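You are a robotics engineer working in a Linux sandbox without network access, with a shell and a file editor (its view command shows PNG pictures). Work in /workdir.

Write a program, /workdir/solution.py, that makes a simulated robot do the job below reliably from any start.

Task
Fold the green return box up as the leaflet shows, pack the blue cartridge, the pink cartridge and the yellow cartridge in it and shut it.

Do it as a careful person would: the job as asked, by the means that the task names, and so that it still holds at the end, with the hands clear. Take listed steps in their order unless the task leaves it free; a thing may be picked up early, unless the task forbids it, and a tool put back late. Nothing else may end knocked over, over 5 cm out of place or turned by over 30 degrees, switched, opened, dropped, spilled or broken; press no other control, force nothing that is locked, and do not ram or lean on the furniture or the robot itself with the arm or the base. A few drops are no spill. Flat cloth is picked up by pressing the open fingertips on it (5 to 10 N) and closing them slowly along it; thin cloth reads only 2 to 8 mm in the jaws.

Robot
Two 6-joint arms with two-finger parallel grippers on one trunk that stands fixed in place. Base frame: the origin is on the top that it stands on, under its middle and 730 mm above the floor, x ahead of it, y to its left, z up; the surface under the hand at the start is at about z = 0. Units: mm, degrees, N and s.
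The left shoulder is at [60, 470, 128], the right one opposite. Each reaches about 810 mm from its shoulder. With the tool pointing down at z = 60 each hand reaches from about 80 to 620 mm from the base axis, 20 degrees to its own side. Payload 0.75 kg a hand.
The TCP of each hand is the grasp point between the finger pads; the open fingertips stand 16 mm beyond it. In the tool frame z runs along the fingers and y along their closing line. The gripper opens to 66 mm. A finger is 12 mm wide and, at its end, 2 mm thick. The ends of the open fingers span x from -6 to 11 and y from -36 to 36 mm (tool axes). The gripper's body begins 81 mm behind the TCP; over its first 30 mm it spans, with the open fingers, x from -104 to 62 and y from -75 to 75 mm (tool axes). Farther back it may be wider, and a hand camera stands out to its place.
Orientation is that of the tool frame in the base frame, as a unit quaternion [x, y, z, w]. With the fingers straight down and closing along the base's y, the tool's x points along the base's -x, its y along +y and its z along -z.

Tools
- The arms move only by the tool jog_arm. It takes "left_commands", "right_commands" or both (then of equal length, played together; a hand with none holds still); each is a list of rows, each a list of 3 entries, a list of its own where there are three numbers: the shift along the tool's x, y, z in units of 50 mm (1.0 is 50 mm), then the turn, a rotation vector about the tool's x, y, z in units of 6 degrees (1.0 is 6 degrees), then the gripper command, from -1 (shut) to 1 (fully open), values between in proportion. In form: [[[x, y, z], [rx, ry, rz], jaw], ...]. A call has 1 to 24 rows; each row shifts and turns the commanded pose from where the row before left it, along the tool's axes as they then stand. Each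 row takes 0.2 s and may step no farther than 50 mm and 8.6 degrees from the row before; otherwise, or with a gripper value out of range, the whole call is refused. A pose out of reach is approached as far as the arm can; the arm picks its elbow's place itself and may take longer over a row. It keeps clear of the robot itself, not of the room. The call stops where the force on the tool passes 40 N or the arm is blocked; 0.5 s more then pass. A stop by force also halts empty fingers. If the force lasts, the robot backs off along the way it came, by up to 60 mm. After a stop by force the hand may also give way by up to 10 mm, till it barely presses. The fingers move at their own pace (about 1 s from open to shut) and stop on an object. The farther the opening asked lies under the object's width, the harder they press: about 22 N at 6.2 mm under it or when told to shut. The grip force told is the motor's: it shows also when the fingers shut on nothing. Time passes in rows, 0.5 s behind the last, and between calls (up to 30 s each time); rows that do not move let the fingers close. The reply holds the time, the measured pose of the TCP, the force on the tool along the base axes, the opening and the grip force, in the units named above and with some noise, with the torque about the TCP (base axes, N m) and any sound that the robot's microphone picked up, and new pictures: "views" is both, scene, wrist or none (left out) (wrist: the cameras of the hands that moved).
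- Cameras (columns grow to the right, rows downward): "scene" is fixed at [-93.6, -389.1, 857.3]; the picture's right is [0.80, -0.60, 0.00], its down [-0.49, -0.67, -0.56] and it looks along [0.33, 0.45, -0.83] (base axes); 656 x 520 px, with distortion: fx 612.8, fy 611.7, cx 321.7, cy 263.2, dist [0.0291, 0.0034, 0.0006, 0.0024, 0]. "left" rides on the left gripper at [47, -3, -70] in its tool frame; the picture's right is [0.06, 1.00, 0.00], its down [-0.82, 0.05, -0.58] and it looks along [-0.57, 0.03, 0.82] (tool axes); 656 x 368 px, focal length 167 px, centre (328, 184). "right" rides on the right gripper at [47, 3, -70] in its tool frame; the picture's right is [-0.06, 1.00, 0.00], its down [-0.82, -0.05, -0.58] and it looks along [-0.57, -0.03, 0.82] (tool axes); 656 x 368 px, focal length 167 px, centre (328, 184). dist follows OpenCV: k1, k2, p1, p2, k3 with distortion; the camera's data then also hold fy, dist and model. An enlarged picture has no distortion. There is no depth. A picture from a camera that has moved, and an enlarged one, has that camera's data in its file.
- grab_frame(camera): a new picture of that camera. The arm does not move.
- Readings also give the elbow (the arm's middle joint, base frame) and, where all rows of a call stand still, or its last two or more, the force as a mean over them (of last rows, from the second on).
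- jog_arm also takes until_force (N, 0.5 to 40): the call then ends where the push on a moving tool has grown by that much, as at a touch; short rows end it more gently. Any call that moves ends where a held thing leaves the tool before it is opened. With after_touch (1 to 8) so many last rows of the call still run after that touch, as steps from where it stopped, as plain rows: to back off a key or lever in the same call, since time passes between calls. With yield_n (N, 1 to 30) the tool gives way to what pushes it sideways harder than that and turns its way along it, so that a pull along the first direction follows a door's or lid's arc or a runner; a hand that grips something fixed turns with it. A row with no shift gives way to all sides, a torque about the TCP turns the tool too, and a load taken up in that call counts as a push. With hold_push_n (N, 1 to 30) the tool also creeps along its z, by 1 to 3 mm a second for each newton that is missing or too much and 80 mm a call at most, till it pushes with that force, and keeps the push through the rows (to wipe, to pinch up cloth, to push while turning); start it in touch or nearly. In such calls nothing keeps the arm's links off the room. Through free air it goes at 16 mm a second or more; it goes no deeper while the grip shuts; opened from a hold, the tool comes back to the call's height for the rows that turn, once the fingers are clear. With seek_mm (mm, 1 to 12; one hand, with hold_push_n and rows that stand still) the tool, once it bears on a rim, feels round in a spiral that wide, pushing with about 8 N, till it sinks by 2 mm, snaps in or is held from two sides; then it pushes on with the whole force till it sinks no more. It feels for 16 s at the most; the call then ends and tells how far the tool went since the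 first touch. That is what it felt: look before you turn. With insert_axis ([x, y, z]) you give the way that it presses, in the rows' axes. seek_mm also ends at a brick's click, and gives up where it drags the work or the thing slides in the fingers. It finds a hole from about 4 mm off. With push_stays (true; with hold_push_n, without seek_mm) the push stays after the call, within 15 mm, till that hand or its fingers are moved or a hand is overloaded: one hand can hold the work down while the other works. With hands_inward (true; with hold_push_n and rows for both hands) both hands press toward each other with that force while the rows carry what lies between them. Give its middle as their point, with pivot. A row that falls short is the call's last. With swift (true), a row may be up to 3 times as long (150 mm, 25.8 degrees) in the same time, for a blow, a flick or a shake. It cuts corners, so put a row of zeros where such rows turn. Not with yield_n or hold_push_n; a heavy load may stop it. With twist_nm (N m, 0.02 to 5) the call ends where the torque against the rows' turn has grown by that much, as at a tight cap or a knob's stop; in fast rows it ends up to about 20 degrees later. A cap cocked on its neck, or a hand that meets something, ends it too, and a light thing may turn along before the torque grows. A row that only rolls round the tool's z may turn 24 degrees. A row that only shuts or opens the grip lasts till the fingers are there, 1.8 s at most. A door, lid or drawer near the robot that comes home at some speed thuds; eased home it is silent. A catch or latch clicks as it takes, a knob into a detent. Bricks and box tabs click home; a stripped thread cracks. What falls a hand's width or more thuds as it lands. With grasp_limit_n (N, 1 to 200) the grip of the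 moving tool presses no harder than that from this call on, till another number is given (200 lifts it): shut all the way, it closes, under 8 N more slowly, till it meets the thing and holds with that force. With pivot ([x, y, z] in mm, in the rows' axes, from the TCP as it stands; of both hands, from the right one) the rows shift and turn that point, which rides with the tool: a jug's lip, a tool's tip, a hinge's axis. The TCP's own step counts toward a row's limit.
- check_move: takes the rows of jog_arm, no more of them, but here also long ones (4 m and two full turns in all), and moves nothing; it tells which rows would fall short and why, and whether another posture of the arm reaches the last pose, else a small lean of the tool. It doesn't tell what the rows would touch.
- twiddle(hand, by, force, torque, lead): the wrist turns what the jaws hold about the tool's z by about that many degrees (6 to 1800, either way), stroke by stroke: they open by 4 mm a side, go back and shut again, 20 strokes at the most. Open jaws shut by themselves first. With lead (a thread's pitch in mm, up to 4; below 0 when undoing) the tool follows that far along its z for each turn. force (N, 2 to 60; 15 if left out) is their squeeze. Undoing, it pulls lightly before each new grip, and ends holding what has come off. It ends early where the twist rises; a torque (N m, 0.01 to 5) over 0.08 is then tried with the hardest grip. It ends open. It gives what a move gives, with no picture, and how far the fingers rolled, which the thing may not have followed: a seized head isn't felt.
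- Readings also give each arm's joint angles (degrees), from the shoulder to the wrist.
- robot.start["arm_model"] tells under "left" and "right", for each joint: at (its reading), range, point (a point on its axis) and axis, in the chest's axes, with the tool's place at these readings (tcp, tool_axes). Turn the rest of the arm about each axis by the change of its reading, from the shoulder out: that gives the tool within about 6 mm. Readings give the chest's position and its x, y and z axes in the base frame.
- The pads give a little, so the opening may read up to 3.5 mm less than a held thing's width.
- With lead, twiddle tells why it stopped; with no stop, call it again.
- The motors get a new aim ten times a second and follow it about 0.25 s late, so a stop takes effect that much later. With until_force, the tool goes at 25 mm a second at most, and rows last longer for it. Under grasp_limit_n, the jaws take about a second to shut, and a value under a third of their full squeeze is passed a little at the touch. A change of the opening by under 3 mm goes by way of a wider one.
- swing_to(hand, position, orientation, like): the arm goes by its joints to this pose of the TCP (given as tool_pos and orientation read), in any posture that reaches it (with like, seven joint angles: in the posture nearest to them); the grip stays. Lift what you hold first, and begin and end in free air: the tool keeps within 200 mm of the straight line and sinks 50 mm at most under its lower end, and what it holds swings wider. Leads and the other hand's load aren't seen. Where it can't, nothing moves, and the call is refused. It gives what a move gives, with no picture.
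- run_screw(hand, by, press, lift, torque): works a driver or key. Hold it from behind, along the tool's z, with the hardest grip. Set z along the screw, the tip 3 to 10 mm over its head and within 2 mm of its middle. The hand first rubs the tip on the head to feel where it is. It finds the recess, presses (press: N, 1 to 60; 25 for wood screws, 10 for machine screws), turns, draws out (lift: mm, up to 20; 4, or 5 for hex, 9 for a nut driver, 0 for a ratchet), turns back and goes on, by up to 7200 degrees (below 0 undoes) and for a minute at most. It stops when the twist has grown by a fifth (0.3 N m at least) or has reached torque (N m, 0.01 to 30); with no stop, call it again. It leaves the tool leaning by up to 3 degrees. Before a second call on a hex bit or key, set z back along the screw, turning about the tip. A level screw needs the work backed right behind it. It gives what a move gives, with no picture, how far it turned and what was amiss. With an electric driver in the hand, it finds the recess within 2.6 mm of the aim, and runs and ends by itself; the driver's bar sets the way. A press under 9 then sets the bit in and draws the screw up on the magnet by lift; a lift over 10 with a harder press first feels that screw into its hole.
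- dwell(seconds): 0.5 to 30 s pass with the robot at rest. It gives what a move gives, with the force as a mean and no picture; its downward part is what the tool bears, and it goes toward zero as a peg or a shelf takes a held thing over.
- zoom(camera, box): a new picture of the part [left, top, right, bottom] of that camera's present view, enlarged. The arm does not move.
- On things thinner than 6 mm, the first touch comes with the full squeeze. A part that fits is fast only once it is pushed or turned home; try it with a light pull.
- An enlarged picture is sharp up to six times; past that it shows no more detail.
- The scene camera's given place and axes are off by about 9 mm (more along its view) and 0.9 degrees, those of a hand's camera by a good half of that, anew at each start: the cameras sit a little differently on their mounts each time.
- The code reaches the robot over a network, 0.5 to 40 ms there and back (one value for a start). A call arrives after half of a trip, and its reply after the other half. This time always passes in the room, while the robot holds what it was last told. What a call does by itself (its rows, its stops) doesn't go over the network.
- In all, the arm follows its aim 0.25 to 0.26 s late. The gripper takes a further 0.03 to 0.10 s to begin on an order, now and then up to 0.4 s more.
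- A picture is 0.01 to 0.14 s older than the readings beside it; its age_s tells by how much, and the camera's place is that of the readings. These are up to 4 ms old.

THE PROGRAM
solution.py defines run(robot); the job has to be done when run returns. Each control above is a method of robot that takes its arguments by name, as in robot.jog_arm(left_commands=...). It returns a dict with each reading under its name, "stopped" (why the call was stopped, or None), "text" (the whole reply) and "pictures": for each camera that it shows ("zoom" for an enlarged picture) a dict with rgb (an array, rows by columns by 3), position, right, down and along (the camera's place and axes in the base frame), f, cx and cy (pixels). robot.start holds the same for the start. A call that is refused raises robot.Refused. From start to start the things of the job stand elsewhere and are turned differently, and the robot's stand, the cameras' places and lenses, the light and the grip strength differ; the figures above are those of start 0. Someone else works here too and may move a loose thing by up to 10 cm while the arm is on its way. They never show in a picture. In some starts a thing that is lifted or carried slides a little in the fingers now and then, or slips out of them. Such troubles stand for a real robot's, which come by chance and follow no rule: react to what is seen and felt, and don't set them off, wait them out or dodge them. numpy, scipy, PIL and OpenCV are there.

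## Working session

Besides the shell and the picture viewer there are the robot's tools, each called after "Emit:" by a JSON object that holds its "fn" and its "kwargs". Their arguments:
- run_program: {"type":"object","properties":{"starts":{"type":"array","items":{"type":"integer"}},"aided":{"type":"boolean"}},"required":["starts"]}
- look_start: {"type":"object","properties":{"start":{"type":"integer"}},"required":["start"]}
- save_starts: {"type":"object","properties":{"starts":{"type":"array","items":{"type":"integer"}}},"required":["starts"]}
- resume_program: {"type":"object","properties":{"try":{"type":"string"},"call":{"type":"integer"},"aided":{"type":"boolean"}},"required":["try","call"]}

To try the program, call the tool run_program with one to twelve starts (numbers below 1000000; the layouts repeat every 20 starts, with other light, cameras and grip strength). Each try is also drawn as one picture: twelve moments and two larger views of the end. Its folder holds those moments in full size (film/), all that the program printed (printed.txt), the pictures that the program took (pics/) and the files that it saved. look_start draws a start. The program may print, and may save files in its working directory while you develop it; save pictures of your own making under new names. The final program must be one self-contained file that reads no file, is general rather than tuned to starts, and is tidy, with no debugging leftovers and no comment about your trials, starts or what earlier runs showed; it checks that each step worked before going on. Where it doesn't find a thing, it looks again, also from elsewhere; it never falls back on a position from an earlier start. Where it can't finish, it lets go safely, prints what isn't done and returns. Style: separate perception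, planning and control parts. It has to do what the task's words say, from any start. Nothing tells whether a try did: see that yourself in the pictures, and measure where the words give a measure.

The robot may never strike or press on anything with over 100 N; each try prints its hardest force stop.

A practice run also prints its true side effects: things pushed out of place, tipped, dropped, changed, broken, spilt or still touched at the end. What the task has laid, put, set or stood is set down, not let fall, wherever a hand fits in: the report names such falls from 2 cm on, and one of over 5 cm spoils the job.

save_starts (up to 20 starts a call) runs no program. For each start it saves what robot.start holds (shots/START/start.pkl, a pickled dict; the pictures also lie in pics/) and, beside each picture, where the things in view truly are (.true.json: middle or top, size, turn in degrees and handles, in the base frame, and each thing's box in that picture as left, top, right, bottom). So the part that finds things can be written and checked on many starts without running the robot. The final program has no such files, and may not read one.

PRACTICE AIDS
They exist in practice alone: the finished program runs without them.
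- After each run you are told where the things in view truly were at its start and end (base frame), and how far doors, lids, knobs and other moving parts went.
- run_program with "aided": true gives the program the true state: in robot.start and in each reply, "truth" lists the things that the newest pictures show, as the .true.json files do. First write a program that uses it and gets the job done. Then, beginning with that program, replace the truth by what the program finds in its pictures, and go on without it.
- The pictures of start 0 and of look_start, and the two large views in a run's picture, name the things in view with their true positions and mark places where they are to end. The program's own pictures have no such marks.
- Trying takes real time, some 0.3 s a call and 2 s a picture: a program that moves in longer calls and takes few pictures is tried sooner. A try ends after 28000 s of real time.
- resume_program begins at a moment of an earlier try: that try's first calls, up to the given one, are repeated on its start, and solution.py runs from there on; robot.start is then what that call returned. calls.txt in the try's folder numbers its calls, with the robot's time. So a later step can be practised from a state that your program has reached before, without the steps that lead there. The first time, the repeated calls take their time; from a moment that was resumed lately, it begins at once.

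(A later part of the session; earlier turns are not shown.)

```bash
cd /workdir && ls && cat core.py
```

```text
calfit.pkl
core.py
dev.py
devhead.py
e1.py
e2.py
e3.py
e4.py
e5.py
e6.py
e7.py
e8.py
f1.py
f2.py
f3.py
f4.py
f5.py
f6.py
f7.py
geo.py
kin.py
last
lay.py
lg
lib0.py
lib1.py
mk
mos.py
pics
runs
shots
solution.py
start0
t.py
t2.py
t3.py
t4.py
t5.py
t6.py
t7.py
v
import numpy as np
import cv2
from scipy.optimize import least_squares
from scipy.spatial import cKDTree
from scipy.spatial.transform import Rotation

HANDS = ('left', 'right')
UP = np.array([0.0, 0.0, 1.0])


class Trouble(Exception):
    """A step could not be done."""


# ---------------------------------------------------------------- geometry

def unit(v):
    v = np.asarray(v, float)
    return v / np.linalg.norm(v)


def sind(a):
    return np.sin(np.radians(a))


def cosd(a):
    return np.cos(np.radians(a))


def rot(vector):
    return cv2.Rodrigues(np.asarray(vector, float))[0]


def rotvec(R):
    return Rotation.from_matrix(R).as_rotvec()


def pose(R=None, p=(0, 0, 0)):
    M = np.eye(4)
    if R is not None:
        M[:3, :3] = R
    M[:3, 3] = p
    return M


def inverse(M):
    return pose(M[:3, :3].T, -M[:3, :3].T @ M[:3, 3])


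def apply(M, points):
    return np.asarray(points, float) @ M[:3, :3].T + M[:3, 3]


def shift(x=0.0, y=0.0, z=0.0):
    return pose(None, (x, y, z))


def turn(axis, degrees, about=(0, 0, 0)):
    R = rot(unit(axis) * np.radians(degrees))
    return pose(R, about - R @ np.asarray(about, float))


def planar(x, y, yaw):
    return shift(x, y) @ turn(UP, yaw)


def yaw_of(M):
    return np.degrees(np.arctan2(M[1, 0], M[0, 0]))


def wrap(degrees, period=360):
    return (degrees + period / 2) % period - period / 2


def between(A, B, s):
    return pose(A[:3, :3] @ rot(s * rotvec(A[:3, :3].T @ B[:3, :3])), A[:3, 3] + s * (B[:3, 3] - A[:3, 3]))


def apart(A, B):
    """Distance (mm) and angle (degrees) between two poses."""
    return np.linalg.norm(A[:3, 3] - B[:3, 3]), np.degrees(np.linalg.norm(rotvec(A[:3, :3].T @ B[:3, :3])))


def nearest_rotation(columns):
    u, _, v = np.linalg.svd(columns)
    return u @ v


TIP = (2.5, 0, 16)


def lean(toward_x, toward_y):
    """A downward direction that leans by these angles toward +x and +y."""
    return unit([np.tan(np.radians(toward_x)), np.tan(np.radians(toward_y)), -1])


def tool(point, along, closing, spot=TIP):
    """The tool pose that puts its `spot` on `point`, with the fingers along `along`."""
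    z = unit(along)
    y = unit(closing - z * (z @ closing))
    R = np.stack([np.cross(y, z), y, z], 1)
    return pose(R, point - R @ np.asarray(spot, float))


# ---------------------------------------------------------------- arm model

class Chain:
    """Kinematics of one arm, and how its soft joints trail their command."""
    USED = [0, 1, 3, 4, 5, 6]
    COMPLIANCE = np.radians([0.62, 0.165, 0.165, 0.78, 0.6, 1.5])
    FRICTION = np.radians([0.30, 0.24, 0.47, 0.18, 0.16, 0.33])
    FRICTION_PER_NM = np.radians([0, 0.07, 0, 0, 0, 0])
    MASSES = np.array([0, 0.8, 0.32, 0.41, 0.12, 0.6])

    def __init__(self, start, hand):
        model = start['arm_model'][hand]
        chest = np.array([0, 0, round(start['chest position'][2])])
        self.at = np.radians(model['at'])[self.USED]
        self.limits = np.radians(model['range'])[self.USED]
        self.points = np.array(model['point'])[self.USED] + chest
        self.axes = np.array([unit(model['axis'][i]) for i in self.USED])
        self.home = pose(nearest_rotation(np.array(model['tool_axes']).T), model['tcp'] + chest)
        self.shoulder = self.points[1]

    def links(self, q):
        """The tool pose and each joint's point and axis."""
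        R, p = np.eye(3), np.zeros(3)
        points, axes = np.empty((6, 3)), np.empty((6, 3))
        for i in range(6):
            points[i], axes[i] = R @ self.points[i] + p, R @ self.axes[i]
            step = rot(self.axes[i] * (q[i] - self.at[i]))
            R = R @ step
            p = points[i] - R @ self.points[i]
        return pose(R, p) @ self.home, points, axes

    def forward(self, q):
        return self.links(q)[0]

    def solve(self, target, q):
        """Joint angles near q for this pose, or None if it is out of reach."""
        q = np.array(q, float)
        for _ in range(40):
            M, points, axes = self.links(q)
            error = np.r_[target[:3, 3] - M[:3, 3], 200 * rotvec(target[:3, :3] @ M[:3, :3].T)]
            if np.abs(error).max() < 0.02:
                return q
            J = np.r_[np.cross(axes, M[:3, 3] - points).T, 200 * axes.T]
            step = np.linalg.solve(J.T @ J + 4 * np.eye(6), J.T @ error)
            q += step * min(1, 0.4 / np.abs(step).max())
        return None

    def posture(self, target):
        """The elbow-up joint angles for this pose, or None."""
        wrist = apply(target, (0, 0, -200)) - self.shoulder
        home = self.points[4] - self.shoulder
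        q = np.radians([0, 20, 85, 0, 75, 0])
        q[0] = self.at[0] + self.axes[0, 2] * np.radians(wrap(np.degrees(
            np.arctan2(wrist[1], wrist[0]) - np.arctan2(home[1], home[0]))))
        roll = self.forward(q)[:3, :3].T @ target[:3, :3]
        q[5] = np.arctan2(roll[1, 0] - roll[0, 1], roll[0, 0] + roll[1, 1]) * np.sign(self.axes[5] @ self.home[:3, 2])
        q = self.solve(target, q)
        if q is None:
            return None
        q[[3, 5]] = np.radians(wrap(np.degrees(q[[3, 5]])))
        return q if self.allows(q) else None

    def allows(self, q, margin=3.0):
        margin = np.radians([margin, margin, margin + 12, margin, margin, margin])
        return q is not None and np.all(q > self.limits[:, 0] + margin) and np.all(q < self.limits[:, 1] - margin)

    def loading(self, q, push):
        """How far the command must lead to bear the weight and push with the fingertips; and the dead band."""
        M, points, axes = self.links(q)
        centres = np.r_[(points[:-1] + points[1:]) / 2, [apply(M, (-15, 0, -100))]]
        weight = np.array([axes[j] @ np.cross(self.MASSES[j:] @ (centres[j:] - points[j]), -9.81e-3 * UP)
                           for j in range(6)])
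        torque = np.cross(axes, apply(M, TIP) - points) @ push / 1000 - weight
        return self.COMPLIANCE * torque, self.FRICTION + self.FRICTION_PER_NM * np.abs(torque)


class Arm:
    """What is known of one arm: its calibration, its goal and the command that the robot holds."""

    def __init__(self, start, hand):
        self.hand = hand
        self.chain = Chain(start, hand)
        self.offsets = np.zeros(6)
        self.opening = 66.0
        self.read(start)
        self.restart()

    def read(self, reply):
        self.reading = pose(Rotation.from_quat(reply[self.hand + '_orientation']).as_matrix(),
                            reply[self.hand + '_tool_pos'])
        joints = np.radians(reply[self.hand + '_joint angles'])[Chain.USED]
        solved = self.chain.solve(self.reading, joints)
        self.measured = joints if solved is None else solved
        self.force = np.array(reply[self.hand + '_contact_force'])
        self.width = reply[self.hand + '_gripper_width']

    def restart(self):
        """Take up the state in which the robot's command is the measured pose."""
        self.command = self.reading
        self.q = self.measured.copy()
        self.aim = self.q.copy()
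        self.play = np.zeros(6)
        self.trim = np.zeros(6)
        self.push = np.zeros(3)

    @property
    def goal(self):
        return self.chain.forward(self.q + self.offsets)

    @property
    def actual(self):
        return self.chain.forward(self.measured + self.offsets)

    @property
    def miss(self):
        """From where the fingertips are to where they should be."""
        return apply(self.goal, TIP) - apply(self.actual, TIP)

    def joints_along(self, poses):
        q, path = self.q + self.offsets, []
        for target in poses:
            q = self.chain.solve(target, q)
            if not self.chain.allows(q):
                raise Trouble(f'the {self.hand} arm cannot reach {np.round(target[:3, 3])}')
            path.append(q - self.offsets)
        return path

    def command_for(self, q, push):
        """Take q as the next goal; the pose to command, with sag, friction and the push allowed for."""
        lead, band = self.chain.loading(q, push)
        self.play = np.clip(self.play + 3 * (q + lead - self.aim) / band, -1, 1)
        self.q, self.aim, self.push = q, q + lead, push
        return self.chain.forward(self.aim + self.play * band + self.trim)


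# ---------------------------------------------------------------- control

class Hands:
    """Moves the two arms."""

    def __init__(self, robot):
        self.robot = robot
        self.arms = {hand: Arm(robot.start, hand) for hand in HANDS}
        self.reply = robot.start

    def __getitem__(self, hand):
        return self.arms[hand]

    def take(self, reply):
        self.reply = reply
        for arm in self.arms.values():
            arm.read(reply)

    def send(self, commands, **options):
        """Play commanded poses; False if the robot cut them short."""
        count = len(next(iter(commands.values())))
        for first in range(0, count, 24):
            rows = {}
            for hand, poses in commands.items():
                arm = self[hand]
                rows[hand + '_commands'] = []
                for M in poses[first:first + 24]:
                    step = inverse(arm.command) @ M
                    rows[hand + '_commands'].append([(step[:3, 3] / 50).tolist(),
                                                     (np.degrees(rotvec(step[:3, :3])) / 6).tolist(),
                                                     float(arm.opening / 33 - 1)])
                    arm.command = M
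            self.take(self.robot.jog_arm(**rows, **options))
            if self.reply['stopped'] or 'short' in self.reply['text']:
                print('  CUT', self.reply['stopped'], [l[60:160] for l in self.reply['text'].split('\n') if 'short' in l])  # DEV
                for hand in commands:
                    self[hand].restart()
                return False
        return True

    def follow(self, paths, push=None, **options):
        """Play joint paths of equal length while each hand's push goes over to the one given."""
        commands = {}
        for hand, path in paths.items():
            arm = self[hand]
            before = arm.push
            after = before if push is None or hand not in push else np.asarray(push[hand], float)
            commands[hand] = []
            last = arm.command
            for i, q in enumerate(path):
                M = arm.command_for(q, before + (after - before) * (i + 1) / len(path))
                commands[hand].append((last, M))
                last = M
        rows = {hand: [] for hand in paths}
        for steps in zip(*commands.values()):
            parts = int(max(max(d / 48, a / 8.3) for d, a in (apart(*step) for step in steps))) + 1
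            for hand, (A, B) in zip(paths, steps):
                rows[hand] += [between(A, B, (k + 1) / parts) for k in range(parts)]
        return self.send(rows, **options)

    def move(self, step=20, angle=5, rows=1, push=None, free=False, options=None, **ways):
        """Move the hands named in straight lines through their poses; `free` says that nothing is touched."""
        ways = {hand: [self[hand].goal] + (way if isinstance(way, list) else [way]) for hand, way in ways.items()}
        poses = {hand: [] for hand in ways}
        for legs in zip(*(zip(way[:-1], way[1:]) for way in ways.values())):
            parts = max(rows, int(max(max(d / step, a / angle) for d, a in (apart(*leg) for leg in legs))) + 1)
            for hand, (A, B) in zip(ways, legs):
                poses[hand] += [between(A, B, (k + 1) / parts) for k in range(parts)]
        done = self.follow({hand: self[hand].joints_along(poses[hand]) for hand in ways}, push, **(options or {}))
        if done and free:
            for hand in ways:
                arm = self[hand]
                arm.trim += 0.35 * (arm.q - arm.measured)
        return done

    def swing(self, **targets):
        """Take the hands named to their poses by their joints, through free air."""
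        ends = {}
        for hand, target in targets.items():
            q = self[hand].chain.posture(target)
            if q is None:
                raise Trouble(f'the {hand} arm cannot reach {np.round(target[:3, 3])}')
            ends[hand] = q - self[hand].offsets
        pace = np.radians([4, 4, 5, 7, 7, 7.5])
        parts = int(max(np.abs((q - self[hand].q) / pace).max() for hand, q in ends.items())) + 2
        return self.follow({hand: list(np.linspace(self[hand].q, q, parts + 1)[1:]) for hand, q in ends.items()})

    def settle(self, *hands, within=1.0):
        """Correct what the joints' friction has left, till the fingertips are at their goal."""
        for _ in range(4):
            commands = {}
            for hand in hands:
                arm = self[hand]
                if np.linalg.norm(arm.miss) < within:
                    continue
                error = arm.q - arm.measured
                band = arm.chain.loading(arm.q, arm.push)[1]
                wrong = np.abs(error) > np.radians(0.07)
                same = wrong & (error * arm.play > 0)
                arm.trim += np.where(same, 0.9 * error, 0)
                arm.play = np.where(wrong & ~same, 0.75 * np.sign(error), arm.play)
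                commands[hand] = [arm.chain.forward(arm.aim + arm.play * band + arm.trim)] * 2
            if not commands or not self.send(commands):
                return

    def press(self, hand, force, travel=25):
        """Push with this force (base axes) and go on along it till the fingertips bear on something."""
        arm = self[hand]
        way = unit(force)
        start = apply(arm.goal, TIP)
        for _ in range(8):
            before = apply(arm.actual, TIP)
            if not self.follow({hand: [arm.q] * 3}, {hand: force}):
                return False
            ahead = -arm.miss @ way
            arm.q = arm.joints_along([pose(None, ahead * way) @ arm.goal])[0]
            if abs(ahead) < 0.8 and np.linalg.norm(apply(arm.actual, TIP) - before) < 1.5:
                return True
            if (apply(arm.goal, TIP) - start) @ way > travel:
                break
        return False

    def grip(self, hand, opening, **options):
        arm = self[hand]
        arm.opening = opening
        return self.send({hand: [arm.command] * 2}, **options)
```

```bash
cd /workdir && cat dev.py mk e7.py && for f in f1 f2 f3 f4 f5 f6 f7; do echo "#### $f"; cat $f.py; done
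```

```text
import pickle,builtins
np.set_printoptions(precision=1,suppress=True,linewidth=200)
_log=open('log.txt','w')
def print(*a,**k): builtins.print(*a,**k,file=_log);_log.flush()
class Counted:
    def __init__(s,robot,n): s._r=robot;s.n=n;s.start=robot.start;s.Refused=robot.Refused
    def __getattr__(s,k):
        f=getattr(s._r,k)
        def g(**kw):
            s.n+=1;r=f(**kw)
            o=[l[:150] for l in r.get('text','').split('\n') if 'sound' in l or 'heard' in l or 'click' in l or 'thud' in l]
            if o: print('  #',s.n,o)
            return r
        return g
def truth_line(r):
    o=[]
    for t in r.get('truth',[]):
        n=t['name']
        if n=='green return box': o.insert(0,f"box{t['centre']} yaw{t['yaw']} tilt{t['tilt']}")
        elif 'now' in t and n.startswith('green'): o.append(''.join(w[0] for w in n[17:].split()).upper()+f"={t['now']:.0f}")
    return '    '+' '.join(o[:1]+sorted(o[1:]))
def boxT(r):
    b=next((t for t in r['truth'] if t['name']=='green return box'),None)
    return None if b is None else planar(b['centre'][0],b['centre'][1],b['yaw'])
def ang(r,name): return next((t['now'] for t in r.get('truth',[]) if t['name']=='green return box '+name),None)
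def phases(robot,steps,resume=None,upto=None):
    if resume:
        n,state=pickle.load(open(f'/workdir/runs/{resume[0]}/{resume[1]}.ck','rb'));rb=Counted(robot,n);rb.start={**state['st'],**robot.start};c=X(rb,state)
        steps=steps[[f.__name__ for f in steps].index(resume[1])+1:]
    else: rb=Counted(robot,0);c=X(rb,None)
    for f in steps:
        try: f(c)
        except Trouble as e: print('TROUBLE',e);c.see();return
        pickle.dump((rb.n,c.state()),open(f.__name__+'.ck','wb'));print('CK',f.__name__,rb.n,'t',c.reply['clock'])
        if f.__name__==upto: break
class X(Hands):
    def __init__(s,robot,state):
        Hands.__init__(s,robot)
        if state:
            s.B=state['B'];s.st=state['st']
            for h in HANDS: s[h].__dict__.update(state['a'][h])
        else:
            s.B=boxT(s.reply);s.st={k:v for k,v in s.reply.items() if k not in('pictures','truth')}
            s['left'].offsets=np.radians([0.28,-0.05,0.11,-1.13,-0.18,1.5]);s['right'].offsets=np.radians([-0.19,0.12,-0.44,-0.08,1.04,-2.5])
    def send(s,*a,**k):
        ok=Hands.send(s,*a,**k);s.cuts=getattr(s,'cuts',0)+(not ok)
        if s.cuts>5: raise Trouble('cuts')
        return ok
    def state(s): return dict(a={h:{k:v for k,v in s[h].__dict__.items() if k!='chain'} for h in HANDS},B=s.B,st=s.st)
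    def bt(s,p,z,y,spot=TIP): return s.B@tool(p,z,y,spot)
    def bv(s,v): return s.B[:3,:3]@v
    def see(s,cam='scene',upd=True):
        r=s.robot.grab_frame(camera=cam);print(truth_line(r));B=boxT(r)
        if upd and B is not None: s.B=B
        return r
    def sh(s,tag,h):
        a=s[h];R=s.B[:3,:3].T
        print(tag,h[0],'#%d'%s.robot.n,'tip',apply(inverse(s.B)@a.actual,TIP),'err',-R@a.miss,'F',R@a.force,a.width)
DOWN=[0,0,-1]
#!/bin/bash
cd /workdir; cat core.py dev.py "$@" > solution.py; python -c "import ast;ast.parse(open('solution.py').read())"
def up(c): pass
def half(c):
    c.take(c.see('left',False)|{k:v for k,v in c.reply.items() if k!='truth'})
    lidpush(c,'left',[(35,12),(60,15),(90,18),(90,42)],True);c.see()
def shut(c):
    tuck(c);c.see(upd=False)
    lidpush(c,'left',[(90,76),(90,83),(90,90)]);c.press('left',[0,0,-8],8);print(truth_line(c.reply));c.take(c.robot.dwell(seconds=8));c.see(upd=False);rise(c,'left',150);c.see();c.robot.dwell(seconds=20);c.see()
def run(robot): phases(robot,[up,half,shut],('050_start13','up'))
#### f1
def tips(c,h):
    a=c[h];return apply(inverse(c.B)@a.actual,[(2.5,-a.width/2,16),(2.5,a.width/2,16)])
def pick(c,h,mk):
    """flip with the more central j6"""
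    best=None
    for f in(1,-1):
        q=c[h].chain.posture(mk(f))
        if q is not None and(best is None or abs(q[5])<best[0]): best=(abs(q[5]),f)
    return best[1]
def pry(c,*a):
    for i in range(3):
        if pry1(c,*a): return
    raise Trouble('pry')
def pry1(c,h,P,d,w,angle,name,F=25,sq=6,wait=3):
    a=c[h];P=np.array(P,float);d=np.array(d,float);O=min(66,w+7);a.opening=O
    M=lambda p,t,op,f:c.bt(p,-UP*cosd(t)+d*sind(t),f*d,(2.5,-f*op/2,16))
    f=pick(c,h,lambda f:M(P,0,O,f));T=lambda:tips(c,h)[::f]
    p=P+d*(w+3.5-O)
    c.swing(**{h:M(p+UP*70,0,O,f)})
    c.move(**{h:M(p+UP*20,-6,O,f)},free=True,step=12);c.move(**{h:M(p+UP*12,-6,O,f)},step=3,free=True);c.settle(h)
    c.move(**{h:M(p+UP*7.5,-6,O,f)},step=2,rows=3,push={h:[0,0,-7]});zo=T()[1,2];o=f'pry {name} f{f} {T().ravel()}'
    c.move(**{h:M(p+UP*(zo+2.8),0,O,f)},rows=4,push={h:[0,0,-F]});zi=T()[0,2];t=0
    for k in range(4):
        gap=T()[1,2]-zo-0.3
        if abs(gap)<0.25: break
        t-=np.degrees(gap/O)*.9;c.move(**{h:M(p+UP*zi,t,O,f)},rows=2)
    o+=f' k{k} {T().ravel()}'
    c.grip(h,w-sq);o+=f' w{a.width} F{c.reply[h+"_grasp_force"]}'
    p=apply(inverse(c.B)@a.goal,(2.5,-f*a.width/2,16));wd=a.width
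    c.move(**{h:[M(p,t,wd,f) for t in np.linspace(t,angle,14)]});o+=f' -> {ang(c.reply,name)} w{a.width} F{c.reply[h+"_grasp_force"]} {T()[0]}'
    ok=c.reply[h+'_grasp_force']>2
    if wait: c.take(c.robot.dwell(seconds=wait))
    c.grip(h,min(66,O+4));c.move(**{h:shift(z=3)@a.goal},push={h:[0,0,0]},rows=2);c.move(**{h:M(p+UP*50,10,wd,f)});print(o,'rest',ang(c.reply,name));c.see();return ok
def hold(c,x,y=-35,op=66,F=20):
    H=lambda z:c.bt([x,y,z],lean(0,35),[-1,0,0],(11,0,16))
    c['right'].opening=op
    c.swing(right=H(100));c.move(right=H(20),step=12,free=True);c.move(right=H(7),step=3,free=True)
    c.press('right',[0,0,-F])
def sweep(c,h,P,d,w,t0,t1,name,hold=0,tl=10):
    a=c[h];P=np.array(P,float)+UP*1.5;d=np.array(d,float);a.opening=66
    s=min(13,w*sind(t0)-2)
    def M(t,f,out=0,up=0):
        r=d*cosd(t)+UP*sind(t);n=-d*sind(t)+UP*cosd(t)
        z=-UP*cosd(tl)-d*sind(tl)
        if t<90-tl: return c.bt(P+r*(w-2)-n*1.5+d*out+UP*up,z,f*d,(2.5,f*34,16-s))
        return c.bt(P+r*(w-2-s)-n*2+d*out+UP*up,z,f*d,(2.5,f*33,16))
    f=pick(c,h,lambda f:M(t0,f))
    c.move(**{h:[shift(z=max(0,85-a.goal[2,3]))@a.goal,M(t0,f,9,75),M(t0,f,9,10)]},free=True);c.move(**{h:M(t0,f,9)},step=4,free=True);c.settle(h)
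    ts=np.linspace(t0,t1,int((t1-t0)/6)+2)
    c.move(**{h:[M(t0,f,4)]+[M(t,f) for t in ts]});o=truth_line(c.reply)
    while hold>0: c.take(c.robot.dwell(seconds=min(hold,30)));hold-=30;o+='.'
    c.move(**{h:[M(t,f) for t in np.linspace(t1,t1*.5,8)[1:]]+[M(t1*.5,f,8,0),M(t1*.5,f,8,40)]})
    print('sweep',t1,hold,o,'rest',ang(c.reply,name))
#### f2
def holdh(c,h,x,y,op=50,F=20,tl=35):
    g=1 if h=='right' else -1
    H=lambda z:c.bt([x,y,z],lean(0,g*tl),[-g,0,0],(11,0,16))
    c[h].opening=op
    c.swing(**{h:H(110)});c.move(**{h:H(20)},step=12,free=True);c.move(**{h:H(7)},step=3,free=True)
    c.press(h,[0,0,-F])
def rise(c,h,z=110):
    a=c[h];c.move(**{h:shift(z=4)@a.goal},push={h:[0,0,0]},rows=2);c.move(**{h:shift(z=max(0,z-apply(a.goal,TIP)[2]))@a.goal},free=True)
def park(c,h):
    rise(c,h);g=1 if h=='right' else -1
    c.swing(**{h:tool([220,-g*260,200],lean(0,g*20),[-g,0,0])})
SN={1:'right',-1:'left'};EN={1:'back',-1:'front'}
def ear(c,h,s,e,phi=145,wait=6):
    a=c[h];name=f'{SN[s]} {EN[e]} ear';th=min(ang(c.reply,SN[s]+' side') or 88,88);p0=ang(c.reply,name) or (84 if phi==158 else -15)
    U=np.array([s*cosd(th),0,sind(th)]);N=np.array([-s*sind(th),0,cosd(th)]);H=np.array([s*81.5,e*58.3,1.5])
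    def M(p,u=44):
        D=np.array([0,e,0])*cosd(p)+N*sind(p);return c.bt(H+U*u+D*40,-U,np.cross(-U,D))
    a.opening=34;c.swing(**{h:M(p0,100)});c.move(**{h:M(p0)},step=10,free=True);c.settle(h)
    c.grip(h,0,grasp_limit_n=8);o=f'{name} w{a.width}'
    c.move(**{h:[M(p) for p in np.linspace(p0,phi,24)[1:]]},angle=8);o+=truth_line(c.reply)
    c.take(c.robot.dwell(seconds=wait))
    c.move(**{h:[M(p) for p in np.linspace(phi,92,9)[1:]]},angle=8);c.grip(h,22,grasp_limit_n=200);c.move(**{h:M(92,100)})
    print(o,'rest',ang(c.reply,name))
#### f3
def pin(c,h,x,y,tl=30,F=20,d405=1):
    """shut fingers, rail along y"""
    g=1 if h=='right' else -1
    H=lambda z:c.bt([x,y,z],lean(0,g*tl),[0,d405,0])
    c[h].opening=0
    c.swing(**{h:H(120)});c.move(**{h:H(20)},step=12,free=True);c.move(**{h:H(7)},step=3,free=True)
    c.press(h,[0,0,-F])
#### f4
A_=np.array([0,-61.5,1.5])
e_=lambda b:np.array([0,-cosd(b),sind(b)]);n_=lambda b:np.array([0,sind(b),cosd(b)])
def chain(al,ga,r):
    wt=min(12,ga/4);return A_+58.2*e_(al)+6.6*e_(al+wt)+r*e_(al+ga)-1.5*n_(al+ga)
def crease(c,h):
    a=c[h];g0=ang(c.reply,'inner wall');s=12;a.opening=66
    def M(al,ga,f,out=0,up=0):
        d=np.array([0,-out,up]);b=al+ga;z=lean(0,np.interp(b,[80,130],[5,22]))
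        if b<82: return c.bt(chain(al,ga,55)+d,z,[0,f,0],(2.5,-f*34,16-s))
        return c.bt(chain(al,ga,55-s)+d,z,[0,f,0],(2.5,-f*np.interp(b,[100,170],[33,33.6]),16))
    f=pick(c,h,lambda f:M(0,g0,f))
    c.swing(**{h:M(0,g0,f,10,90)});c.move(**{h:M(0,g0,f,10,10)},free=True);c.move(**{h:M(0,g0,f,10)},step=4,free=True);c.settle(h)
    c.move(**{h:M(0,g0,f,3)},step=3);g=(0,g0)
    for g1,w in[((2,45),0),((6,72),0),((48,80),4),((22,98),0),((12,130),0),((10,172),8)]:
        c.move(**{h:[M(*x,f) for x in np.linspace(g,g1,7)[1:]]});g=g1;print(g1,a.miss,truth_line(c.reply))
        if w: c.take(c.robot.dwell(seconds=w))
    c.move(**{h:[M(*x,f) for x in np.linspace(g,(16,90),10)[1:]]+[M(16,90,f,12,0)]});c.see()
def lift(c,h):
    a=c[h];a.opening=66;t=15;f=1 if (inverse(c.B)@a.goal)[1,1]>0 else -1
    a0=ang(c.reply,'front wall');s0=min(13,65*sind(a0)-1)
    def N(al,out=0,up=0):
        d=np.array([0,-out,up]);s=np.interp(al,[30,70],[s0,14])
        if al<72: return c.bt(A_+e_(al)*65+d,lean(0,t),[0,f,0],(2.5,-f*(33+s*.07),16-s))
        return c.bt(A_+e_(al)*52+d,lean(0,t),[0,f,0],(2.5,-f*33,16))
    c.move(**{h:[N(a0,12,45),N(a0,12,8)]},free=True);c.move(**{h:N(a0,10)},step=4,free=True);c.settle(h);g=a0
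    for g1 in(30,45,60,75,90):
        c.move(**{h:[N(x) for x in np.linspace(g,g1,5)]},step=4);g=g1;print(g1,a.miss,truth_line(c.reply))
    c.see(upd=False)
def cup(c,h,rows):
    a=c[h];f=1 if (inverse(c.B)@a.goal)[1,1]>0 else -1
    M=lambda r,t,op:c.bt(A_+e_(90)*r-n_(90)*1,lean(0,t),[0,f,0],(2.5,-f*max(op,9.6)/2,16))
    for r,t,op in rows:
        a.opening=op;c.move(**{h:M(r,t,op)},step=5,rows=3);print(r,t,a.width,c.reply[h+'_grasp_force'],a.miss,truth_line(c.reply))
#### f5
def brake(c,h,b1=112,a1=8,R=58.5,wait=8):
    a=c[h];g0=ang(c.reply,'inner wall');b0=45;op=40;a.opening=op
    def M(p,b,op,f): return c.bt(p,-e_(b),f*n_(b),(2.5,-f*op/2,16))
    E=lambda al,ga:A_+58.2*e_(al)+6.6*e_(al+ga/4)+57.2*e_(al+ga)-1.5*n_(al+ga)
    p0=E(0,g0)-e_(b0)*10-n_(b0)*4
    f=pick(c,h,lambda f:M(p0,b0,op,f));Y=np.array([0,1,0])
    c.swing(**{h:M(p0-Y*25+UP*70,b0,op,f)});c.move(**{h:M(p0-Y*25+UP*8,b0,op,f)},free=True);c.move(**{h:M(p0-Y*18,b0,op,f)},step=4,free=True);c.settle(h)
    c.move(**{h:[M(p0,b0,op,f)]+[M(E(al,g0+12)-e_(b0)*12,b0,op,f) for al in np.linspace(0,24,5)]},step=6);print('up',a.miss,truth_line(c.reply))
    W=lambda al:A_+e_(al)*R-n_(al)*1.5
    c.move(**{h:M(W(27),b0,op,f)},step=6);print('in',a.miss,truth_line(c.reply))
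    a.opening=0;c.move(**{h:M(W(27),b0,3,f)},rows=5);c.grip(h,0);print('shut',a.width,a.miss,truth_line(c.reply))
    P=lambda al,b:c.bt(A_+e_(al)*R,-e_(b),f*n_(b))
    g=(27,b0)
    for g1 in[(18,60),(12,80),(a1,100),(a1,b1)]:
        c.move(**{h:[P(*x) for x in np.linspace(g,g1,5)[1:]]});g=g1;print(g1,a.width,a.miss,truth_line(c.reply))
    c.take(c.robot.dwell(seconds=wait));c.see(upd=False)
    c.move(**{h:[P(*x) for x in np.linspace(g,(15,90),5)[1:]]});c.grip(h,24);c.move(**{h:c.bt(A_+e_(15)*R+UP*80,DOWN,f*n_(90))});c.see()
def lift(c,h,t=38):
    a=c[h];a.opening=66;f=1 if (inverse(c.B)@a.goal)[1,1]>0 else -1
    a0=ang(c.reply,'front wall')
    def N(al,out=0,up=0):
        d=np.array([0,-out,up]);s=np.interp(al,[15,45],[9,12])
        if al<50: return c.bt(A_+e_(al)*60-n_(al)*1.5+d,lean(0,t),[0,f,0],(2.5,-f*(33+s*.07),16-s))
        return c.bt(A_+e_(al)*48-n_(al)*1.5+d,lean(0,t),[0,f,0],(2.5,-f*33,16))
    c.move(**{h:[N(a0,16,100),N(a0,16,8)]},free=True);c.move(**{h:N(a0,14)},step=4,free=True);c.settle(h);g=a0
    for g1 in(30,45,60,75,90):
        c.move(**{h:[N(x) for x in np.linspace(g,g1,5)]},step=4);g=g1;print(g1,a.miss,truth_line(c.reply))
    c.see(upd=False)
def cup(c,h,rows,rad=45):
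    a=c[h];f=1 if (inverse(c.B)@a.goal)[1,1]>0 else -1
    for de,r in rows:
        Po=np.array([0,-63,r]);Pi=np.array([0,-55+rad*sind(de)+1.5*cosd(de)*-1*(de>90),61+rad*cosd(de)+1.5*sind(de)]);d=Pi-Po;op=min(66,np.linalg.norm(d))
        a.opening=op;c.move(**{h:c.bt(Po,np.cross([-1,0,0],d),f*d,(2.5,-f*op/2,16))},step=4,rows=3);print(de,r,round(op),a.width,c.reply[h+'_grasp_force'],a.miss,truth_line(c.reply))
def cup0(c,h):
    a=c[h];f=1 if (inverse(c.B)@a.goal)[1,1]>0 else -1
    M=lambda p,t,op:c.bt(np.array(p,float),lean(0,t),[0,f,0],(2.5,-f*op/2,16))
    O=lambda al,r:A_+e_(al)*r-n_(al)*1.5
    a.opening=44
    c.move(**{h:[M([0,-175,110],30,44),M([0,-175,30],56,44)]},free=True);c.move(**{h:M([0,-160,14],56,44)},step=4,free=True);c.settle(h)
    for p,t,op in[([0,-135,14],56,44),([0,-112,17],56,44),(O(40,50),56,44),(O(60,48),46,48),(O(75,46),36,52),(O(92,44),22,55)]:
        a.opening=op;c.move(**{h:M(p,t,op)},step=4,angle=3);print(p,a.width,a.miss,truth_line(c.reply))
    c.see(upd=False)
#### f6
def fold(c,h,P,d,w,t0,t1,name,hold=8,tl=15,op=30):
    a=c[h];P=np.array(P,float)+UP*1.5;d=np.array(d,float);a.opening=op
    s=min(13,w*sind(t0)-2);z=-UP*cosd(tl)-d*sind(tl)
    def M(t,f,out=0,up=0):
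        r=d*cosd(t)+UP*sind(t);n=-d*sind(t)+UP*cosd(t)
        if t<90-tl: return c.bt(P+r*(w-2)-n*1.5+d*out+UP*up,z,f*d,(2.5,f*(op/2+1),16-s))
        return c.bt(P+r*(w-2-s)-n*2+d*out+UP*up,z,f*d,(2.5,f*op/2,16))
    f=pick(c,h,lambda f:M(t0,f))
    c.move(**{h:shift(z=max(0,85-a.goal[2,3]))@a.goal});u=9+s*sind(tl);c.swing(**{h:M(t0,f,u,75)});c.move(**{h:M(t0,f,u,10)},free=True);c.move(**{h:M(t0,f,u)},step=4,free=True);c.settle(h)
    ts=np.linspace(t0,t1,int((t1-t0)/6)+2);tr=a.trim.copy()
    c.move(**{h:[M(t0,f,4)]+[M(t,f) for t in ts]});o=f'{ang(c.reply,name)} {a.miss}';c.settle(h);o+=f' {ang(c.reply,name)} {a.miss}'
    c.take(c.robot.dwell(seconds=hold));o+=truth_line(c.reply);a.trim=tr
    c.move(**{h:[M(t,f) for t in np.linspace(t1,t1*.5,8)[1:]]+[M(t1*.5,f,8,0),M(t1*.5,f,8,40)]})
    print('fold',name,t1,o,'rest',ang(c.reply,name))
def carry(c,h,dy):
    a=c[h];a.opening=30;M=lambda z:c.bt(np.array([0,-58,z]),DOWN,[0,1,0])
    f=pick(c,h,lambda f:c.bt(np.array([0,-58,60]),DOWN,[0,f,0]));M=lambda z:c.bt(np.array([0,-58,z]),DOWN,[0,f,0])
    c.swing(**{h:M(110)});c.move(**{h:M(35)},step=8,free=True);c.settle(h);c.grip(h,0);c.move(**{h:shift(y=dy)@a.goal},step=12);c.settle(h);c.grip(h,30);rise(c,h);c.see()
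#### f7
u_=lambda b:np.array([0,cosd(b),sind(b)]);m_=lambda b:np.array([0,sind(b),-cosd(b)])
def lidp(be,la,v): return np.array([0,61.5,1.5])+58.2*u_(be)+v*u_(be+la)
def horn(c,h,y=-51,F=15):
    a=c[h];a.opening=0;f=pick(c,h,lambda f:c.bt([0,y,61],lean(0,55),[0,f,0]));H=lambda z:c.bt([0,y,z],lean(0,55),[0,f,0])
    c.swing(**{h:H(120)});c.move(**{h:H(75)},step=12,free=True);c.move(**{h:H(66)},step=3,free=True);c.settle(h);c.press(h,[0,0,-F]);c.sh('horn',h)
def lidup(c,h,be=25):
    a=c[h];g=ang(c.reply,'lid flap') or 102;a.opening=26
    def M(b,f,r=32):
        return c.bt(lidp(b,b*.15,112.9)+u_(b*1.15+g)*r,-u_(b*.8+g),f*m_(b*.8+g))
    f=pick(c,h,lambda f:M(0,f));c.swing(**{h:M(0,f,90)});c.move(**{h:M(0,f)},step=8,free=True);c.settle(h);c.grip(h,0,grasp_limit_n=12)
    for b in np.linspace(0,be,5)[1:]: c.move(**{h:M(b,f)},step=6);print(b,a.width,a.miss,end='');c.see('left',False)
    c.take(c.robot.dwell(seconds=4))
    c.move(**{h:[M(b,f) for b in np.linspace(be,be*.6,4)[1:]]});c.grip(h,26,grasp_limit_n=200);c.move(**{h:M(be*.6,f,90)});c.take(c.see('left',False)|{k:v for k,v in c.reply.items() if k!='truth'})
def lidpush(c,h,rows,first=False,v=100):
    a=c[h];a.opening=0
    def M(be,la,f,out=0,up=0):
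        b=be+la;d=np.array([0,out,up]);t=np.interp(b,[120,180],[48,30])
        if b<62: return c.bt(lidp(be,la,112.9)+m_(b)*1.5+d,lean(0,-t),[0,f,0],(2.5,f*7,1))
        return c.bt(lidp(be,la,v)+m_(b)*2+d,lean(0,-t),[0,f,0])
    if first:
        g=ang(c.reply,'back wall'),ang(c.reply,'lid');c.f=f=pick(c,h,lambda f:M(*g,f));c.swing(**{h:M(*g,f,25,60)});c.move(**{h:M(*g,f,25)},free=True,step=8);c.g=g
    for g in rows:
        c.move(**{h:[M(*x,c.f) for x in np.linspace(c.g,g,6)]},step=8);c.g=g;print(g,a.miss,truth_line(c.reply))
def tuck(c,ty=-46):
    a=c['right'];f=1 if (inverse(c.B)@a.goal)[1,1]>0 else -1;g=ang(c.reply,'lid flap')
    def C(la,ph=None,out=0):
        P=lidp(90,la,112.9);b=90+la+ph if ph else 270-np.degrees(np.arcsin((P[1]-ty)/49))
        return c.bt(P+u_(b)*37+m_(b)*(1.5+out),lean(0,55),[0,f,0]),b-90-la
    Lp=lambda la:c.bt(lidp(90,la,100)+m_(90+la)*2,lean(0,-np.interp(90+la,[120,180],[48,30])),[0,c.f,0])
    l0=c.g[1];c.move(right=shift(z=2)@a.goal,push={'right':[0,0,0]},rows=2);c.move(right=[a.goal@shift(z=-45),C(l0,g,30)[0],C(l0,g,8)[0]]);c.see(upd=False)
    c.move(right=[C(l0,p)[0] for p in np.linspace(g,C(l0)[1],5)],step=5);print(a.miss,truth_line(c.reply))
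    for l1 in(52,60,68):
        ls=np.linspace(l0,l1,4)[1:];c.move(right=[C(l)[0] for l in ls],left=[Lp(l) for l in ls],step=5);l0=l1;print(l1,a.miss,c['left'].miss,truth_line(c.reply))
    c.see(upd=False);c.move(right=a.goal@shift(z=-40));c.g=(90,68)
```

```bash
cd /workdir && sed -i "s/g=ang(c.reply,'back wall'),ang(c.reply,'lid');/g=(ang(c.reply,'back wall') or 4),(ang(c.reply,'lid') or 7);/; s/g=ang(c.reply,'lid flap')$/g=ang(c.reply,'lid flap') or 94/" f7.py && ./mk f1.py f2.py f3.py f4.py f5.py f6.py f7.py e7.py && cat lg
```

```text
#!/bin/bash
cat $(/workdir/last $1)/log.txt | sed 's/ [A-Z]*=-\?0\b//g; s/\.0\b//g; s/  */ /g; s/\[ /[/g; s/ [LR]BE=8[3-7]//g; s/ tilt0//g; s/ \(FW\|IW\|WT\|[LR]FE\|[LR]S\)=90//g' | sed ':a;N;$!ba;s/\n box/ | box/g' | cut -c1-300
```

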